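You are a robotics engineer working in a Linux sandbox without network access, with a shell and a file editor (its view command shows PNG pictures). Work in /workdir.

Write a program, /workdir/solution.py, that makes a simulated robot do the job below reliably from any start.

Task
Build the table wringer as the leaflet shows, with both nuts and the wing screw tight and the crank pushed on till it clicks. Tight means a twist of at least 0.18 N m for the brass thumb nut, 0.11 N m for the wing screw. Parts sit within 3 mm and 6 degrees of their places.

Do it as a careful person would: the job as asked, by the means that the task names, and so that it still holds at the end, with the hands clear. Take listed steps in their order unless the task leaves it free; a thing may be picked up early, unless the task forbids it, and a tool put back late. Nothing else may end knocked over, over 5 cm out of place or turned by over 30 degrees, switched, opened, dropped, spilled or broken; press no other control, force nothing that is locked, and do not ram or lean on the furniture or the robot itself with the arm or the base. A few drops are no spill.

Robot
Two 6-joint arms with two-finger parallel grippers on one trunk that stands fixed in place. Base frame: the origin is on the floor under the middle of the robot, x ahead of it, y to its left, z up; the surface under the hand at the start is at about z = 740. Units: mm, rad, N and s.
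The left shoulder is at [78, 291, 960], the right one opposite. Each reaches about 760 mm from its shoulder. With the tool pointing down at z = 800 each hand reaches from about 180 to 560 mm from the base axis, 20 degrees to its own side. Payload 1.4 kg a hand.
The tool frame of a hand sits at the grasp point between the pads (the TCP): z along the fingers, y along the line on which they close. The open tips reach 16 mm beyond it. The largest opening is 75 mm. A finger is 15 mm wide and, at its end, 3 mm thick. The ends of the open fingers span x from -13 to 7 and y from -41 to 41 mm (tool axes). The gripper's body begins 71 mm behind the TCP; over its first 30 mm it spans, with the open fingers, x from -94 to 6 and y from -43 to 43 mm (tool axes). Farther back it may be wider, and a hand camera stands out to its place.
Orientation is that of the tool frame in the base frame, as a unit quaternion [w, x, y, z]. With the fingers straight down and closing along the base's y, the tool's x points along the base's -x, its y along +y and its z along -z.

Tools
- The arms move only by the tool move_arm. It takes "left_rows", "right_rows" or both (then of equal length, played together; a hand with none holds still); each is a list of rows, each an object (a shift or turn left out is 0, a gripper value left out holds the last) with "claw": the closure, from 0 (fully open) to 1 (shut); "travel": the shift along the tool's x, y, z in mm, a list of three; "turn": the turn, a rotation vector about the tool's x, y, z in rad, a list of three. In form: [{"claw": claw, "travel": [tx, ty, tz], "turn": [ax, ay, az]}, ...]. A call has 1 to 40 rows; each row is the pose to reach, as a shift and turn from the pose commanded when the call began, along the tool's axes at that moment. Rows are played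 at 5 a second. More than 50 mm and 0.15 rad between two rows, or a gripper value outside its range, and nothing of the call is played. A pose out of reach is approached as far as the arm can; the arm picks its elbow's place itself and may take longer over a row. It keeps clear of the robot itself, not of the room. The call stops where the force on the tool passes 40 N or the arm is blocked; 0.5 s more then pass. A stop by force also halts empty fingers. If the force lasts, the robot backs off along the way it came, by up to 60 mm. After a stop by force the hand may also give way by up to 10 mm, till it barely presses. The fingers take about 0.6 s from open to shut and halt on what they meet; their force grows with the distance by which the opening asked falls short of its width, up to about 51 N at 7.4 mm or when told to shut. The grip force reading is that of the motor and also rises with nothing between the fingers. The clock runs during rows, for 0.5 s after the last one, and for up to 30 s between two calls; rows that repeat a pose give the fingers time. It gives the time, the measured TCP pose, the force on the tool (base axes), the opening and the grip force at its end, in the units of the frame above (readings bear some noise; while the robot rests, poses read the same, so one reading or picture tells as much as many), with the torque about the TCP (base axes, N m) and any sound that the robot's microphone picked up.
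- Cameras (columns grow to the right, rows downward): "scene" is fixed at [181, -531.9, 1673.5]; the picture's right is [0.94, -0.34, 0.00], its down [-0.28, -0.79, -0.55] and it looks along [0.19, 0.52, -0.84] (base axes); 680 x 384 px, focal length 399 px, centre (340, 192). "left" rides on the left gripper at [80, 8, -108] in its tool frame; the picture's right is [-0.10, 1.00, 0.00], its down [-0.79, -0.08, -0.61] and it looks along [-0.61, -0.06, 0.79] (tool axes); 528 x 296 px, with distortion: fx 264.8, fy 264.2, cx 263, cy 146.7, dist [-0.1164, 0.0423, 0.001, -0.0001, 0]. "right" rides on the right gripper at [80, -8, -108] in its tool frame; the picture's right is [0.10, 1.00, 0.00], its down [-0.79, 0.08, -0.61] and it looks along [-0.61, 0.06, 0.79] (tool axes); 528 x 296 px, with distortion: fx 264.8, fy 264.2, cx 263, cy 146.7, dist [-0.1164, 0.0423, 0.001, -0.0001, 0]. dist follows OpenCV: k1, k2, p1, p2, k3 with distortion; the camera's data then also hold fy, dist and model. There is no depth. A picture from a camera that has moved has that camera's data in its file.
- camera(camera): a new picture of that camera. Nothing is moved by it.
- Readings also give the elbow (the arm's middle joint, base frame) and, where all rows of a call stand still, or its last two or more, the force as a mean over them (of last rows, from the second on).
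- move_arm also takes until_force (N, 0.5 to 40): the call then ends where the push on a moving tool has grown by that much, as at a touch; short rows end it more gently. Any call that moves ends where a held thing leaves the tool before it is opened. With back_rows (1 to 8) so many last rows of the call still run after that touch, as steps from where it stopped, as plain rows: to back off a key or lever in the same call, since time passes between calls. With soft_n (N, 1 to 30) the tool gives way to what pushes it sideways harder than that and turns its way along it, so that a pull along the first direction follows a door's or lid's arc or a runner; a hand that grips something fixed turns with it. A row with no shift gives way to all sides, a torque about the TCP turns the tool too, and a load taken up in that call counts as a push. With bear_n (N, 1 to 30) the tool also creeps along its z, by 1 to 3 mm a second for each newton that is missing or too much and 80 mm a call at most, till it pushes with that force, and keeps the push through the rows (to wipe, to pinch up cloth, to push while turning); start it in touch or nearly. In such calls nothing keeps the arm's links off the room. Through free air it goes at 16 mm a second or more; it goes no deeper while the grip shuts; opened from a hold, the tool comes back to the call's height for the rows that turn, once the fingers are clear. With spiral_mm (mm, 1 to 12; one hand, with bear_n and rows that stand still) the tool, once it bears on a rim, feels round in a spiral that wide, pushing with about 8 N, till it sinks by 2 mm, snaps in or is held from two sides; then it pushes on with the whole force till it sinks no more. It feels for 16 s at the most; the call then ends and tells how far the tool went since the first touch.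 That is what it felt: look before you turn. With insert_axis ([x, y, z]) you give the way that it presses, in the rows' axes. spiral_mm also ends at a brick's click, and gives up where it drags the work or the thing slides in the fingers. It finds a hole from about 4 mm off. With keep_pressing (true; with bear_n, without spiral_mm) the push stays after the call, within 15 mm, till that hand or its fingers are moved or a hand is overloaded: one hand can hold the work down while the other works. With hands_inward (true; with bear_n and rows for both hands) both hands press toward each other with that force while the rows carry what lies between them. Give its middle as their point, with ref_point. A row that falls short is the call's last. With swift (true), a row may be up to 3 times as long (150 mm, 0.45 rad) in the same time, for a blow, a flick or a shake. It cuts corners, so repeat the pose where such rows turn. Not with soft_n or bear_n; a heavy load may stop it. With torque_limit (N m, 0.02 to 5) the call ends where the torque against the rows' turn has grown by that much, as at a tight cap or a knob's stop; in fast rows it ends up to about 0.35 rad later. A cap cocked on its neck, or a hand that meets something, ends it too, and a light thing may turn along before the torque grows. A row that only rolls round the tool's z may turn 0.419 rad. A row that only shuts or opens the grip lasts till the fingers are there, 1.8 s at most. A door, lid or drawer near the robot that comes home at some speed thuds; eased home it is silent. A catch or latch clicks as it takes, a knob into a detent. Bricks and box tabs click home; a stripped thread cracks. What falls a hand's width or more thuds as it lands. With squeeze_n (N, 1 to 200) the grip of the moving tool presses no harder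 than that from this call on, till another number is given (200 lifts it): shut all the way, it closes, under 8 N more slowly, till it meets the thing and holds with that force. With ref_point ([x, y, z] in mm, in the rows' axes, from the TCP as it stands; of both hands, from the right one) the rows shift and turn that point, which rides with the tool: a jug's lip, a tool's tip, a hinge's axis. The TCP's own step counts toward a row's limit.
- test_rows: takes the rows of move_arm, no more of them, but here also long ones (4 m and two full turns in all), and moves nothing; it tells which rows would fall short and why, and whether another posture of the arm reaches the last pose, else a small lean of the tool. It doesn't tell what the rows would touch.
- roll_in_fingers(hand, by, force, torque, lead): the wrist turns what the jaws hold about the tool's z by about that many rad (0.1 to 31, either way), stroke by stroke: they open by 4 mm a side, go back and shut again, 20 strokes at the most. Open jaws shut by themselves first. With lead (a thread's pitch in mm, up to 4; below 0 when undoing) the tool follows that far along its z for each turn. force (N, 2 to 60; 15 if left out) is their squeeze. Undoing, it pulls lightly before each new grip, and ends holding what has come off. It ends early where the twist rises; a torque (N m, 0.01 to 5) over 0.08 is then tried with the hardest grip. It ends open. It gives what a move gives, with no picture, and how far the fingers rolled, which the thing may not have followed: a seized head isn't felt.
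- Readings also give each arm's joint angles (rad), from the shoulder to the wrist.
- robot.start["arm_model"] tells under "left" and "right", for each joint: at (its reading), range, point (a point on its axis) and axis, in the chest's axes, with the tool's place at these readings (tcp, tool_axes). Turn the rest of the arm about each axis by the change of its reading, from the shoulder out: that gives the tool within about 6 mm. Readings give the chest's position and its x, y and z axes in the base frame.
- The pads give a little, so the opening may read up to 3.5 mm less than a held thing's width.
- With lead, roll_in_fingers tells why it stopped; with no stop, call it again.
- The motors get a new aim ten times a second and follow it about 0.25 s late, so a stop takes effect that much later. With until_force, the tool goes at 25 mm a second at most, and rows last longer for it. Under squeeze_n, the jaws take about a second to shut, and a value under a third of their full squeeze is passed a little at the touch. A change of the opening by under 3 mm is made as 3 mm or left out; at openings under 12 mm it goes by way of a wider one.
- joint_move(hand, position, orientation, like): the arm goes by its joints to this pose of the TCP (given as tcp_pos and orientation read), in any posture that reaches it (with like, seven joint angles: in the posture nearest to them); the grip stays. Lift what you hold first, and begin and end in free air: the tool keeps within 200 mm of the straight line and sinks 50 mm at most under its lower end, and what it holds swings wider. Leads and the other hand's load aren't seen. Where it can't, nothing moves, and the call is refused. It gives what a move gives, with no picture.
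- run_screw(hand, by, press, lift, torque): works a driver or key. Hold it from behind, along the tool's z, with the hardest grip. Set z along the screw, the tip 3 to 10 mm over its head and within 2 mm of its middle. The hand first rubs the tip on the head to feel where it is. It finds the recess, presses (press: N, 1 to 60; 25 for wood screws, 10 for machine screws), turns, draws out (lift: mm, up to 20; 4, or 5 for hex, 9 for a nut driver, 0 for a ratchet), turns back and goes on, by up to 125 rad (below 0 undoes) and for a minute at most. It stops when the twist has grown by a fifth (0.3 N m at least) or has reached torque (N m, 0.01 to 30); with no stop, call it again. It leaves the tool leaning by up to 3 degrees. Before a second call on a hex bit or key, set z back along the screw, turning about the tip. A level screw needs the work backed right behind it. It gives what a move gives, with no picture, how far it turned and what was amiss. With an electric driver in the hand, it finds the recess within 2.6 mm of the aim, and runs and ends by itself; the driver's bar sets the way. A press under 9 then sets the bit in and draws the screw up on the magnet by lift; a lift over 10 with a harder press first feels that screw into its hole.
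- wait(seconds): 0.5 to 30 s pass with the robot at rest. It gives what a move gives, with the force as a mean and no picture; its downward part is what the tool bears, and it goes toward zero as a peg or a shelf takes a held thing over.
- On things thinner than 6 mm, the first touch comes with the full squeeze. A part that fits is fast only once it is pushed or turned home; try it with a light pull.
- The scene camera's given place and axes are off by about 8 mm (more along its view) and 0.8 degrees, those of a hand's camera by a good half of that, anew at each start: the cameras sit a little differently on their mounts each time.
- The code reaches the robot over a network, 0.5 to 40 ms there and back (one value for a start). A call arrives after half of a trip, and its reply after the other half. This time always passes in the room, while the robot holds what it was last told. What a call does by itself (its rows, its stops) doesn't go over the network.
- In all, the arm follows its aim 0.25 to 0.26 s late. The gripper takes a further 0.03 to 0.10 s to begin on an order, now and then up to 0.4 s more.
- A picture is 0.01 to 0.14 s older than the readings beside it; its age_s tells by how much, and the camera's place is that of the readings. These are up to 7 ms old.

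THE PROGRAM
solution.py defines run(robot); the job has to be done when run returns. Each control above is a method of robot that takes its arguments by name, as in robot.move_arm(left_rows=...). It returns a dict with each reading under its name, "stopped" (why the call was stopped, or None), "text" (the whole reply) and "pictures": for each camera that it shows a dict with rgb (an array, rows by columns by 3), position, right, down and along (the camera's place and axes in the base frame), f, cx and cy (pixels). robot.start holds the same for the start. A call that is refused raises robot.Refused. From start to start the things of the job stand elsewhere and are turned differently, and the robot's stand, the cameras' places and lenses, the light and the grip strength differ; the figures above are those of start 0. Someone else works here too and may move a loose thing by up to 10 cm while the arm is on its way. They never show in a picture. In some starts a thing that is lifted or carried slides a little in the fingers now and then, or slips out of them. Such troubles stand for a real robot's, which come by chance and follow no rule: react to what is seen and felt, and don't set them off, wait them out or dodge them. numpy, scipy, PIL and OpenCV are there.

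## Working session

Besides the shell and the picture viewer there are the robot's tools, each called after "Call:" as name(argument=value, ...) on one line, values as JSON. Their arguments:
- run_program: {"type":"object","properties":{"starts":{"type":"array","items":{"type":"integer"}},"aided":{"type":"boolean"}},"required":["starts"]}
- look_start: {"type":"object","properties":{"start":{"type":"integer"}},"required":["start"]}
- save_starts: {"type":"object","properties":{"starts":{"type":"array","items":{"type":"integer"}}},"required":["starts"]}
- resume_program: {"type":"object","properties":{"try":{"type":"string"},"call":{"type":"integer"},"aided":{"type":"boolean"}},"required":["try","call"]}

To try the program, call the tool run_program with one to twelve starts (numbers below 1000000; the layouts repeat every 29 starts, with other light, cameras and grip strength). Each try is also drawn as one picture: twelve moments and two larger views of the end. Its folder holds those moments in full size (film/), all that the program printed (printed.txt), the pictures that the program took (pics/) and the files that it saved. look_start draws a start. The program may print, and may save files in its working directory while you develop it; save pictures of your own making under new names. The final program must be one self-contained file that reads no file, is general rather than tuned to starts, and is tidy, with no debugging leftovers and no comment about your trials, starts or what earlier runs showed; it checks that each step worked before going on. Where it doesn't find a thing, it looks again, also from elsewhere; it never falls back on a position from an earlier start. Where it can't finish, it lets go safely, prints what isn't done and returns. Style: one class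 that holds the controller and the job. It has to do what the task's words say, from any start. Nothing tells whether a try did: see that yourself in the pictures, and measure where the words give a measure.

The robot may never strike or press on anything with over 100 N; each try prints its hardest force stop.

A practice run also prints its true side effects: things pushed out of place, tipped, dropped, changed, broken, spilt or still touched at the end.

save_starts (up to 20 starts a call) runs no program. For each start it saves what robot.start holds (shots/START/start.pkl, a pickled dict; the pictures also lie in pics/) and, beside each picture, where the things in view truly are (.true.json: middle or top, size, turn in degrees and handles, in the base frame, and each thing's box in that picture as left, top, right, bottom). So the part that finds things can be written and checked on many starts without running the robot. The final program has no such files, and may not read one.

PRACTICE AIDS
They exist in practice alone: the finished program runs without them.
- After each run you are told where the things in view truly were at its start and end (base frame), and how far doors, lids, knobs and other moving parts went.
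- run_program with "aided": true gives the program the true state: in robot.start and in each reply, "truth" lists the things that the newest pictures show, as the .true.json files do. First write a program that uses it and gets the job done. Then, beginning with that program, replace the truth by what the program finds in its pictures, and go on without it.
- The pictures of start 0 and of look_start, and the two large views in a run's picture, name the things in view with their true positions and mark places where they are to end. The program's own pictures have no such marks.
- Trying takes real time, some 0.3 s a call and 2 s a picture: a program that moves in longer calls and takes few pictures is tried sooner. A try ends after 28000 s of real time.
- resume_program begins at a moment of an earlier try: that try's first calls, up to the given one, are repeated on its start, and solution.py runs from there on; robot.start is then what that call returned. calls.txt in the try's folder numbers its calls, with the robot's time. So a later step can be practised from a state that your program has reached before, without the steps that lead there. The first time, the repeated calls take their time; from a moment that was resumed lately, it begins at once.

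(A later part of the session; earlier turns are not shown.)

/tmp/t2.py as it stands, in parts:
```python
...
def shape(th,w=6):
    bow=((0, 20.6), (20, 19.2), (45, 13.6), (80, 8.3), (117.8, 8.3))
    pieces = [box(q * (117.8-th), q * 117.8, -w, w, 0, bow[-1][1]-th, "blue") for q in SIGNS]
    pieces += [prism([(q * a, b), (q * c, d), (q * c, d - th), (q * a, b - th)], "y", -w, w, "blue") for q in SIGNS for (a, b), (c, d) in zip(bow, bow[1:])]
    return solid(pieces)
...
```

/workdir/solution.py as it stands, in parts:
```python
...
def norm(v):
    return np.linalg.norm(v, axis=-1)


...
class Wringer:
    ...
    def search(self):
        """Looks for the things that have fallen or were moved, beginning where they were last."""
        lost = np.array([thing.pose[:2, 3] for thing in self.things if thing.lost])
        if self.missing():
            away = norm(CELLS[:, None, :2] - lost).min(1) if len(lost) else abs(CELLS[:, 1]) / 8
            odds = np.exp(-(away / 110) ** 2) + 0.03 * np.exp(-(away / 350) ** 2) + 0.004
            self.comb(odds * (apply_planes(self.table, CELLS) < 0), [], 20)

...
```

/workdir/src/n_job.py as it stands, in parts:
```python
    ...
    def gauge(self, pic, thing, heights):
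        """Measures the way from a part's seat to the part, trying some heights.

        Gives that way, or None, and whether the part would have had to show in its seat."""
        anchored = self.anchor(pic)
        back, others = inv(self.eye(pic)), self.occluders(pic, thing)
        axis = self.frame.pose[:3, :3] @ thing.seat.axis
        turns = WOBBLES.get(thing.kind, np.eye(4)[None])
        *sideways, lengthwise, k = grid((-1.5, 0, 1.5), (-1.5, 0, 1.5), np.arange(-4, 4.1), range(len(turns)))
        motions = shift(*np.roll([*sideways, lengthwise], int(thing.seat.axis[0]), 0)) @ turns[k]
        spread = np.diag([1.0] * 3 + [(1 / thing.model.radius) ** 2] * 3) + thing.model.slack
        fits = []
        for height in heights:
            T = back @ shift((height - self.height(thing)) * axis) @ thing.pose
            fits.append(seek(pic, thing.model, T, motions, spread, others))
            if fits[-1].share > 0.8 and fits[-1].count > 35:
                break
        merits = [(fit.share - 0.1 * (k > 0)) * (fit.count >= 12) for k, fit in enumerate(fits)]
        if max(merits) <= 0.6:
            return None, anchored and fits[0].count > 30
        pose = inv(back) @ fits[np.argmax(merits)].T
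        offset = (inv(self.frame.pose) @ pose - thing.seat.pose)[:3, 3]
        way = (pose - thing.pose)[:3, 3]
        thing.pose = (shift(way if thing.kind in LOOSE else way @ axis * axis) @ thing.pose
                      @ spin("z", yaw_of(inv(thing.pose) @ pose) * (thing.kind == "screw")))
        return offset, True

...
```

View /workdir/tmp/a.png

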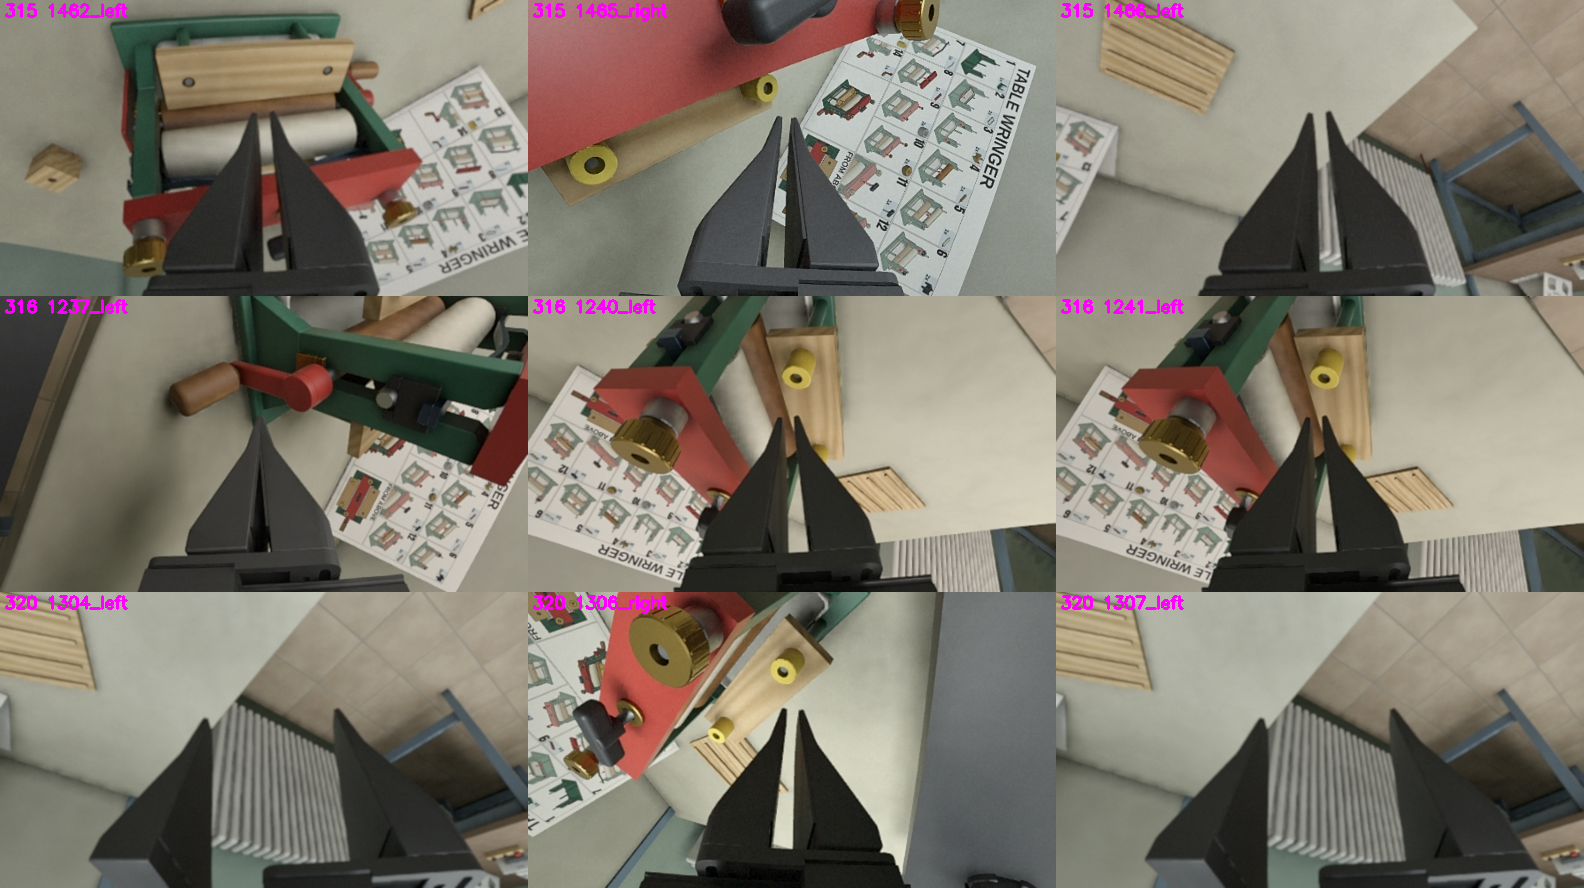

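View /workdir/tmp/b.png

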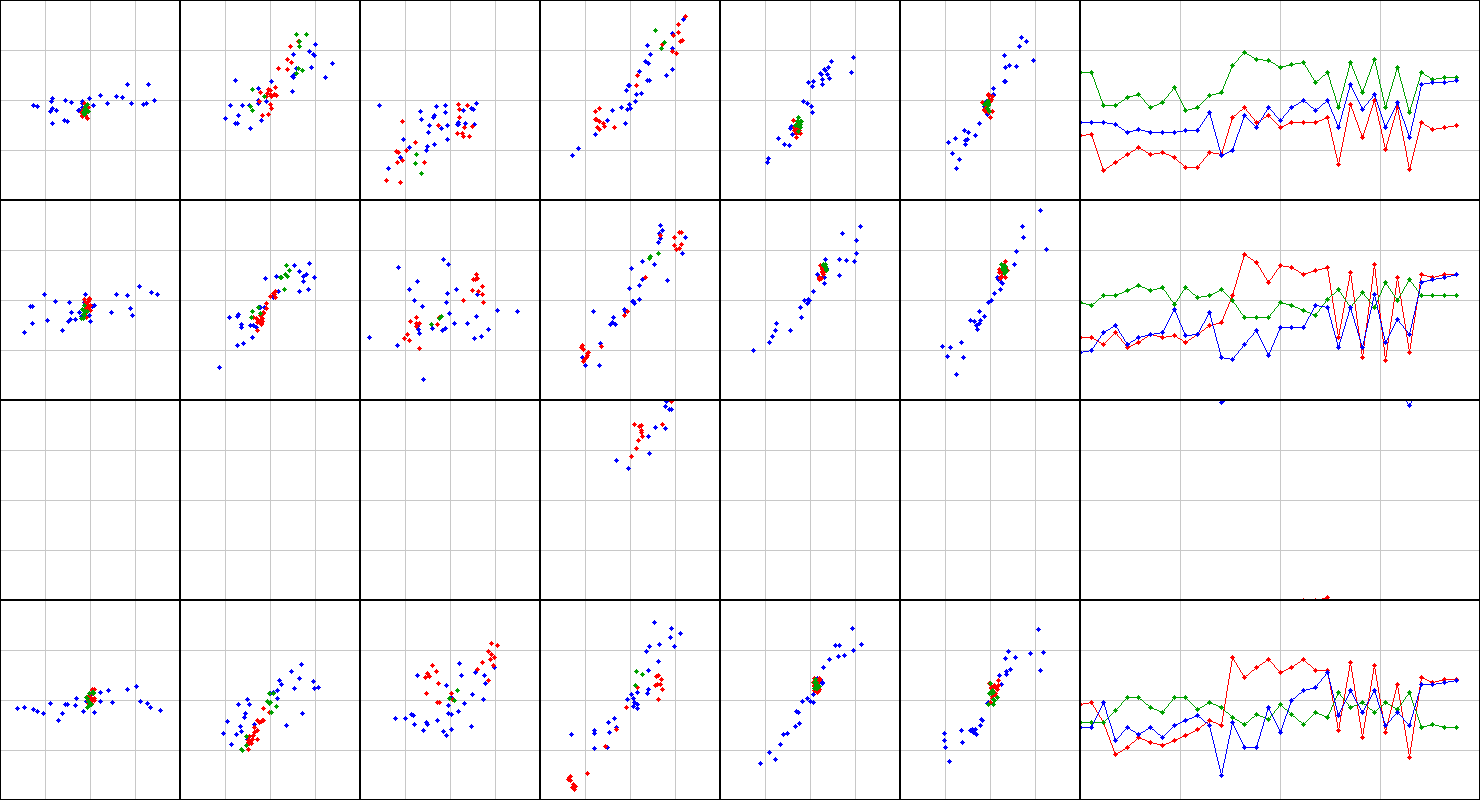

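```bash
cd /workdir; cat > /tmp/t1.py <<'E'
import cv2,glob,numpy as np,os
def sheet(fs,out,c=3):
    ims=[]
    for n,f in fs:
        im=cv2.imread(f); im=(255*(im/255.)**.8).astype('u1'); cv2.putText(im,f'{n} '+os.path.basename(f)[:-4],(4,16),0,.55,(255,0,255),2); ims.append(im)
    while len(ims)%c: ims.append(0*ims[0])
    cv2.imwrite(out,np.vstack([np.hstack(ims[i:i+c]) for i in range(0,len(ims),c)]))
def pics(s): return sorted([f for f in glob.glob(f'runs/054_start{s}/pics/*.png') if 'scene' not in f],key=lambda f:int(os.path.basename(f).split('_')[0]))
cams=[int(l.split()[0]) for l in open('runs/054_start321/calls.txt') if 'camera' in l]
F=pics(321); print(len(cams),len(F),[os.path.basename(f) for f in F[:10]],cams[:8], [os.path.basename(f) for f in F[-4:]])
sheet([(0,f) for f in F if 645<=int(os.path.basename(f).split('_')[0])<=700][:12],'tmp/b.png')
sheet([(0,f) for f in F if 790<=int(os.path.basename(f).split('_')[0])<=850][:12],'tmp/a.png')
E
python3 /tmp/t1.py
```

```text
303 305 ['000_left.png', '000_right.png', '003_left.png', '004_right.png', '007_left.png', '008_right.png', '010_left.png', '011_right.png', '013_left.png', '015_left.png'] [3, 4, 6, 7, 9, 10, 12, 14] ['1168_left.png', '1170_left.png', '1172_left.png', '1175_left.png']
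```

View /workdir/tmp/b.png

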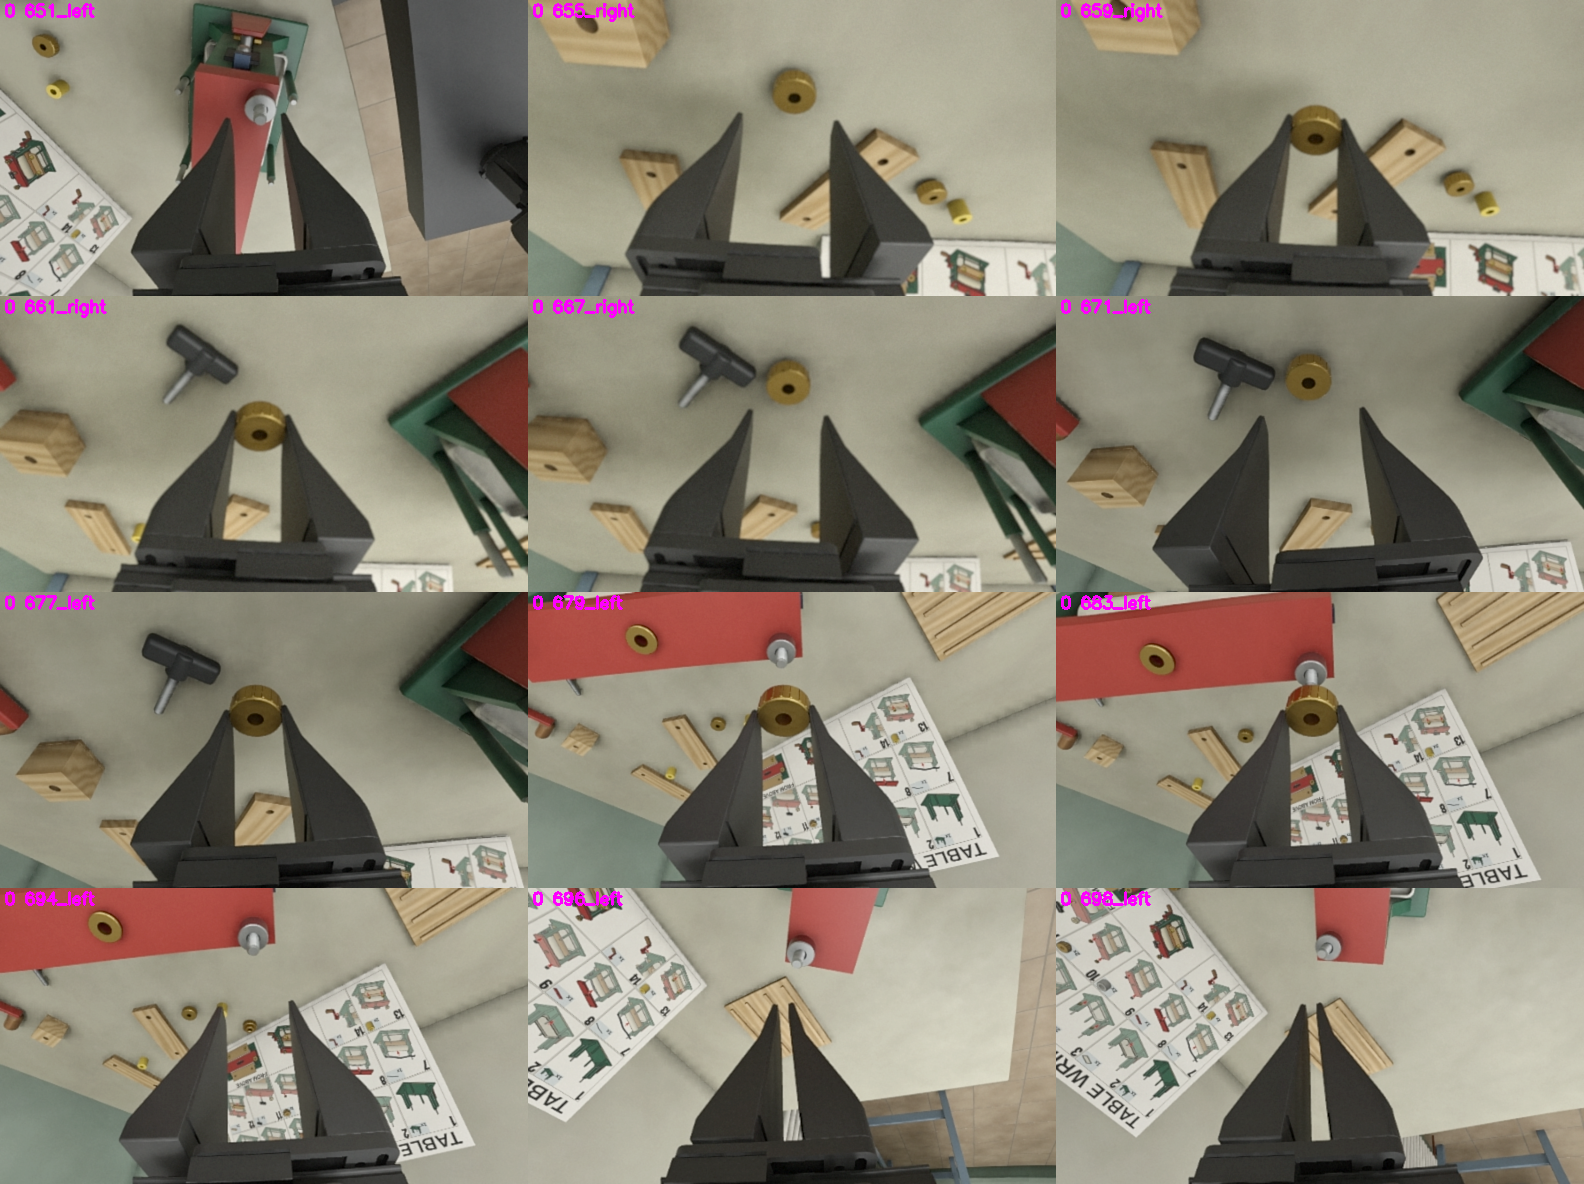

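View /workdir/tmp/a.png

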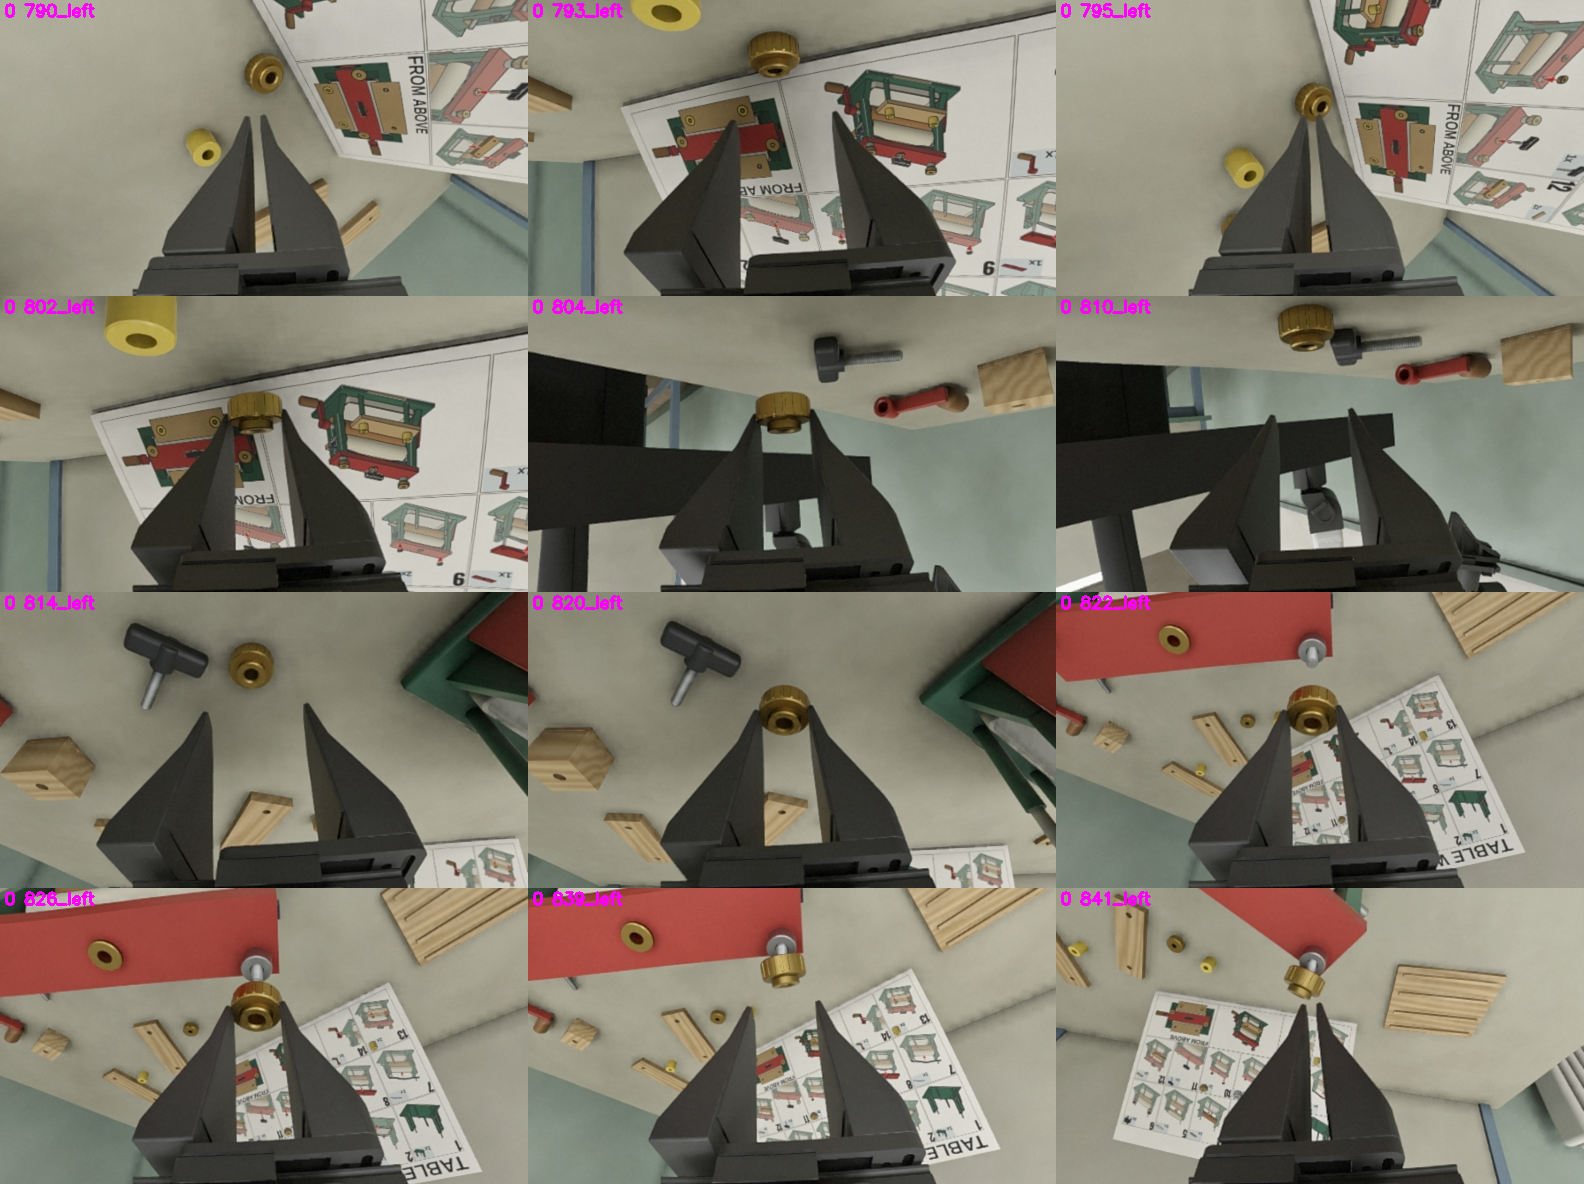

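```bash
cd /workdir; cat > /tmp/t1.py <<'E'
import numpy as np
P={'pan':[(0,0,764)],'top':[(0,0,864)],'wood':[(10.7,0,820)],'beam':[(0,0,926)],'spring':[(0,0,895)],'screw':[(0,0,937)],
'nut':[(100,-16.5,952),(-100,16.5,952)],'collar':[(100,-16.5,938),(-100,16.5,938)],'board':[(0,57.6,834),(0,-57.6,834)],
'guide':[(60,-57.6,851),(-60,-57.6,851)],'block':[(100,0,876.5),(-100,0,876.5)],'bearing':[(100,0,809),(-100,0,809)],'crank':[(153,0,790)]}
R={315:"395 -5 57;beam 398 0 926 58;collar 466 74 938;nut 466 74 952",
316:"389 178 -135;pan 385 174 764 44;wood 379 169 820 -45;top 388 175 864 -45;beam 386 174 926 -136;guide 388 257 851;collar 469 233 938;board 345 215 834 45;guide 303 173 851;nut 469 233 952;crank 277 67 790 -45",
317:"348 9 -146;pan 344 5 764 34;wood 337 1 820 123;top 345 8 864 -57;beam 345 5 926 34;board 375 -43 834 -146;board 312 54 834 34;nut 252 -36 952;nut 437 47 952;screw 345 5 937;crank 215 -76 790 123",
318:"416 100 -145;pan 412 98 764 36;block 330 39 876 -145;wood 405 92 820 125;top 413 98 864 -55;spring 413 97 895 35;beam 413 98 926 35;collar 504 142 938;board 446 50 834 35;board 379 144 834 35;guide 428 179 851;nut 321 53 952;nut 503 141 952;screw 413 98 937;crank 291 3 790 -55",
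319:"431 135 23;pan 435 138 764 -157;bearing 342 98 809 23;block 342 98 877 23;wood 443 140 820 -67;top 433 137 864 113;spring 434 136 895 23;beam 436 137 926 -157;collar 535 160 938;board 412 190 834 -157;guide 403 60 851;board 458 83 834 -157;guide 513 107 851;nut 337 113 952;nut 534 160 952;screw 436 137 937",
320:"354 16 -143;pan 350 14 764 -144;wood 343 8 820 -53;beam 351 13 926 -143;guide 267 24 851;board 315 59 834 -143;nut 440 59 952;screw 351 13 937",
322:"415 141 -142;pan 409 137 764 -143;block 331 77 876 38;bearing 332 77 809 -142;block 490 199 876 -142;wood 404 133 820 127;top 411 139 864 -52;spring 410 137 895 38;beam 412 138 926 -142;collar 322 91 938;guide 328 147 851;collar 501 185 938;board 375 184 834 38;guide 424 220 851;nut 500 186 952;nut 321 90 952",
323:"393 31 -142;pan 391 30 764 38;wood 382 24 820 -52;top 392 29 864 -52;beam 390 29 926 38;board 424 -18 834 -142;guide 402 111 851;board 355 74 834 38;guide 307 38 851;nut 300 -20 952;nut 479 76 952;screw 390 29 937;crank 268 -65 790 -52",
324:"366 177 48;pan 369 180 764 -132;beam 368 180 926 -132;board 326 219 834 48;guide 372 98 851;collar 448 244 938;board 412 142 834 48;guide 453 187 851;nut 448 245 952;nut 290 117 952;screw 368 180 937"}
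for s,t in R.items():
    h,*ps=t.split(';'); x,y,a=map(float,h.split()); c=np.exp(1j*np.radians(a)); out=[]; ang=0
    for p in ps:
        k,*v=p.split(); v=list(map(float,v)); q=((v[0]-x)+1j*(v[1]-y))/c-4.8
        out.append((round(min(np.linalg.norm([q.real-e[0],q.imag-e[1],v[2]-e[2]]) for e in P[k]),1),k))
        if len(v)>3: ang=max(ang,abs((v[3]-a+45)%90-45))
    print(s,len(ps),'parts; worst',[(float(d),k) for d,k in sorted(out)[::-1][:4]],'worst turn',ang)
import cv2,glob,os,re
ims=[]
for s in (315,319,320,322,324):
    d=f'runs/054_start{s}'
    F=sorted([f for f in glob.glob(d+'/pics/*.png') if 'scene' not in f],key=lambda f:int(os.path.basename(f).split('_')[0]))[2:]
    T=[float(l.split()[1]) for l in open(d+'/calls.txt') if 'camera' in l]
    t=float(re.search(r'(\d+) s  The crank',open(d+'/printed.txt').read())[1]); k=max(i for i,u in enumerate(T) if u<t+.6)
    im=(255*(cv2.imread(F[k])/255.)**.8).astype('u1'); cv2.putText(im,f'{s} {os.path.basename(F[k])}',(4,16),0,.55,(255,0,255),2); ims.append(im)
ims.append(0*ims[0]); cv2.imwrite('tmp/a.png',np.vstack([np.hstack(ims[:3]),np.hstack(ims[3:])]))
E
python3 /tmp/t1.py; cmp solution.py runs/054_start315/solution.py && echo "solution.py is the file that ran"; grep -n -E "open\(|pickle|np\.load|imread|truth|imwrite|^class |^import|^from" solution.py
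```

```text
315 3 parts; worst [(1.0, 'beam'), (0.1, 'nut'), (0.1, 'collar')] worst turn 1.0
316 10 parts; worst [(2.4, 'top'), (2.2, 'wood'), (1.2, 'nut'), (1.2, 'collar')] worst turn 1.0
317 10 parts; worst [(3.9, 'crank'), (2.0, 'wood'), (2.0, 'board'), (1.9, 'top')] worst turn 1.0
318 14 parts; worst [(7.8, 'crank'), (1.9, 'wood'), (1.2, 'top'), (1.2, 'screw')] worst turn 1.0
319 15 parts; worst [(2.5, 'wood'), (2.4, 'top'), (1.7, 'spring'), (1.5, 'block')] worst turn 0
320 7 parts; worst [(1.9, 'wood'), (1.2, 'guide'), (1.1, 'nut'), (0.9, 'pan')] worst turn 1.0
322 15 parts; worst [(2.5, 'pan'), (2.0, 'wood'), (1.8, 'collar'), (1.6, 'spring')] worst turn 1.0
323 12 parts; worst [(2.9, 'top'), (2.8, 'wood'), (2.6, 'pan'), (1.6, 'guide')] worst turn 0
324 10 parts; worst [(1.3, 'screw'), (1.3, 'beam'), (1.2, 'nut'), (0.9, 'guide')] worst turn 0
solution.py is the file that ran
7:import re
8:from contextlib import suppress
9:from functools import lru_cache
10:from itertools import product
11:from types import SimpleNamespace as Record
13:import cv2
14:import numpy as np
15:from scipy.ndimage import map_coordinates
16:from scipy.sparse.csgraph import dijkstra
17:from scipy.spatial.transform import Rotation
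27:class Setback(Exception):
1094:class Wringer:
```

View /workdir/tmp/a.png

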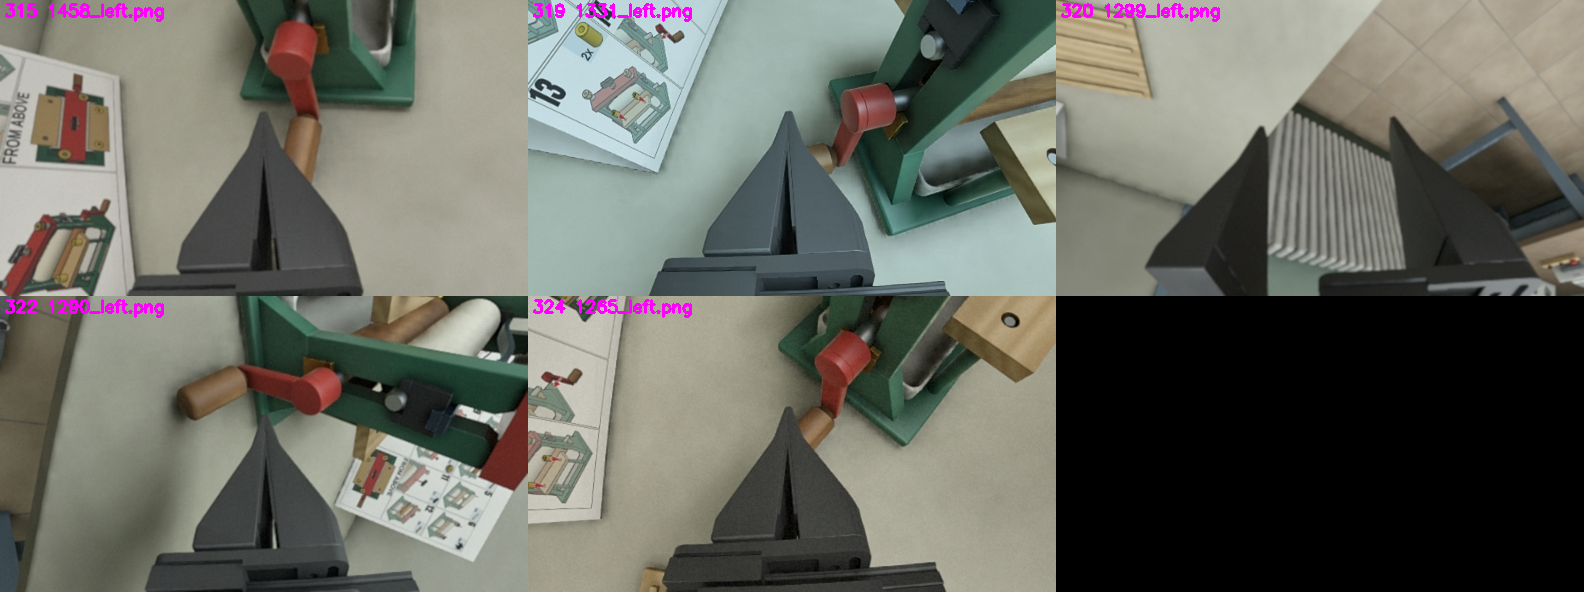

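```bash
cd /workdir; cat > /tmp/t1.py <<'E'
import numpy as np,cv2,glob,os,re,json
for s,f,c in ((316,(389,178,-135),(277,67)),(317,(348,9,-146),(215,-76)),(318,(416,100,-145),(291,3)),(323,(393,31,-142),(268,-65))):
    q=((c[0]-f[0])+1j*(c[1]-f[1]))/np.exp(1j*np.radians(f[2]))-4.8; print(s,'along',round(q.real,1),'sideways',round(q.imag,1),'swing',round(np.degrees(np.arcsin(q.imag/30.15))))
ims=[]
for s,ks in ((318,(-7,-6,-5)),(320,(-7,-6,-5)),(317,(-6,-5,-4))):
    F=sorted([f for f in glob.glob(f'runs/054_start{s}/pics/*.png') if 'scene' not in f],key=lambda f:int(os.path.basename(f).split('_')[0]))
    for k in ks:
        im=(255*(cv2.imread(F[k])/255.)**.8).astype('u1'); cv2.putText(im,f'{s} {os.path.basename(F[k])}',(4,16),0,.55,(255,0,255),2); ims.append(im)
cv2.imwrite('tmp/a.png',np.vstack([np.hstack(ims[i:i+3]) for i in (0,3,6)]))
F=['runs/054_start319/pics/1331_left.png','runs/054_start315/pics/1465_right.png','runs/054_start321/pics/802_left.png']
A=cv2.resize(cv2.imread(F[1])[0:260,230:520],None,fx=3.4,fy=3.4,interpolation=cv2.INTER_CUBIC)
B=cv2.resize(cv2.imread(F[2])[40:300,230:520],(A.shape[1],A.shape[0]),interpolation=cv2.INTER_CUBIC)
cv2.imwrite('tmp/b.png',cv2.rotate(np.hstack([A,B]),cv2.ROTATE_180))
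E
python3 /tmp/t1.py; ls tmp | grep -i -E "leaf|sheet" | head; ls shots | head -3; python3 - <<'E'
import json,glob
f=sorted(glob.glob('/workdir/shots/*/pics/*scene*.true.json')+glob.glob('/workdir/shots/*/*scene*.true.json'))[0]
d=json.load(open(f)); L=d if isinstance(d,list) else d.get('things',d)
print(f,[t for t in L if 'crank' in str(t)][:2] if isinstance(L,list) else list(d))
E
```

```text
316 along 152.9 sideways -0.7 swing -1
317 along 153.0 sideways -3.9 swing -7
318 along 153.2 sideways 7.8 swing 15
323 along 152.8 sideways -1.3 swing -2
0
1
10
/workdir/shots/0/pics/000_scene.true.json []
```

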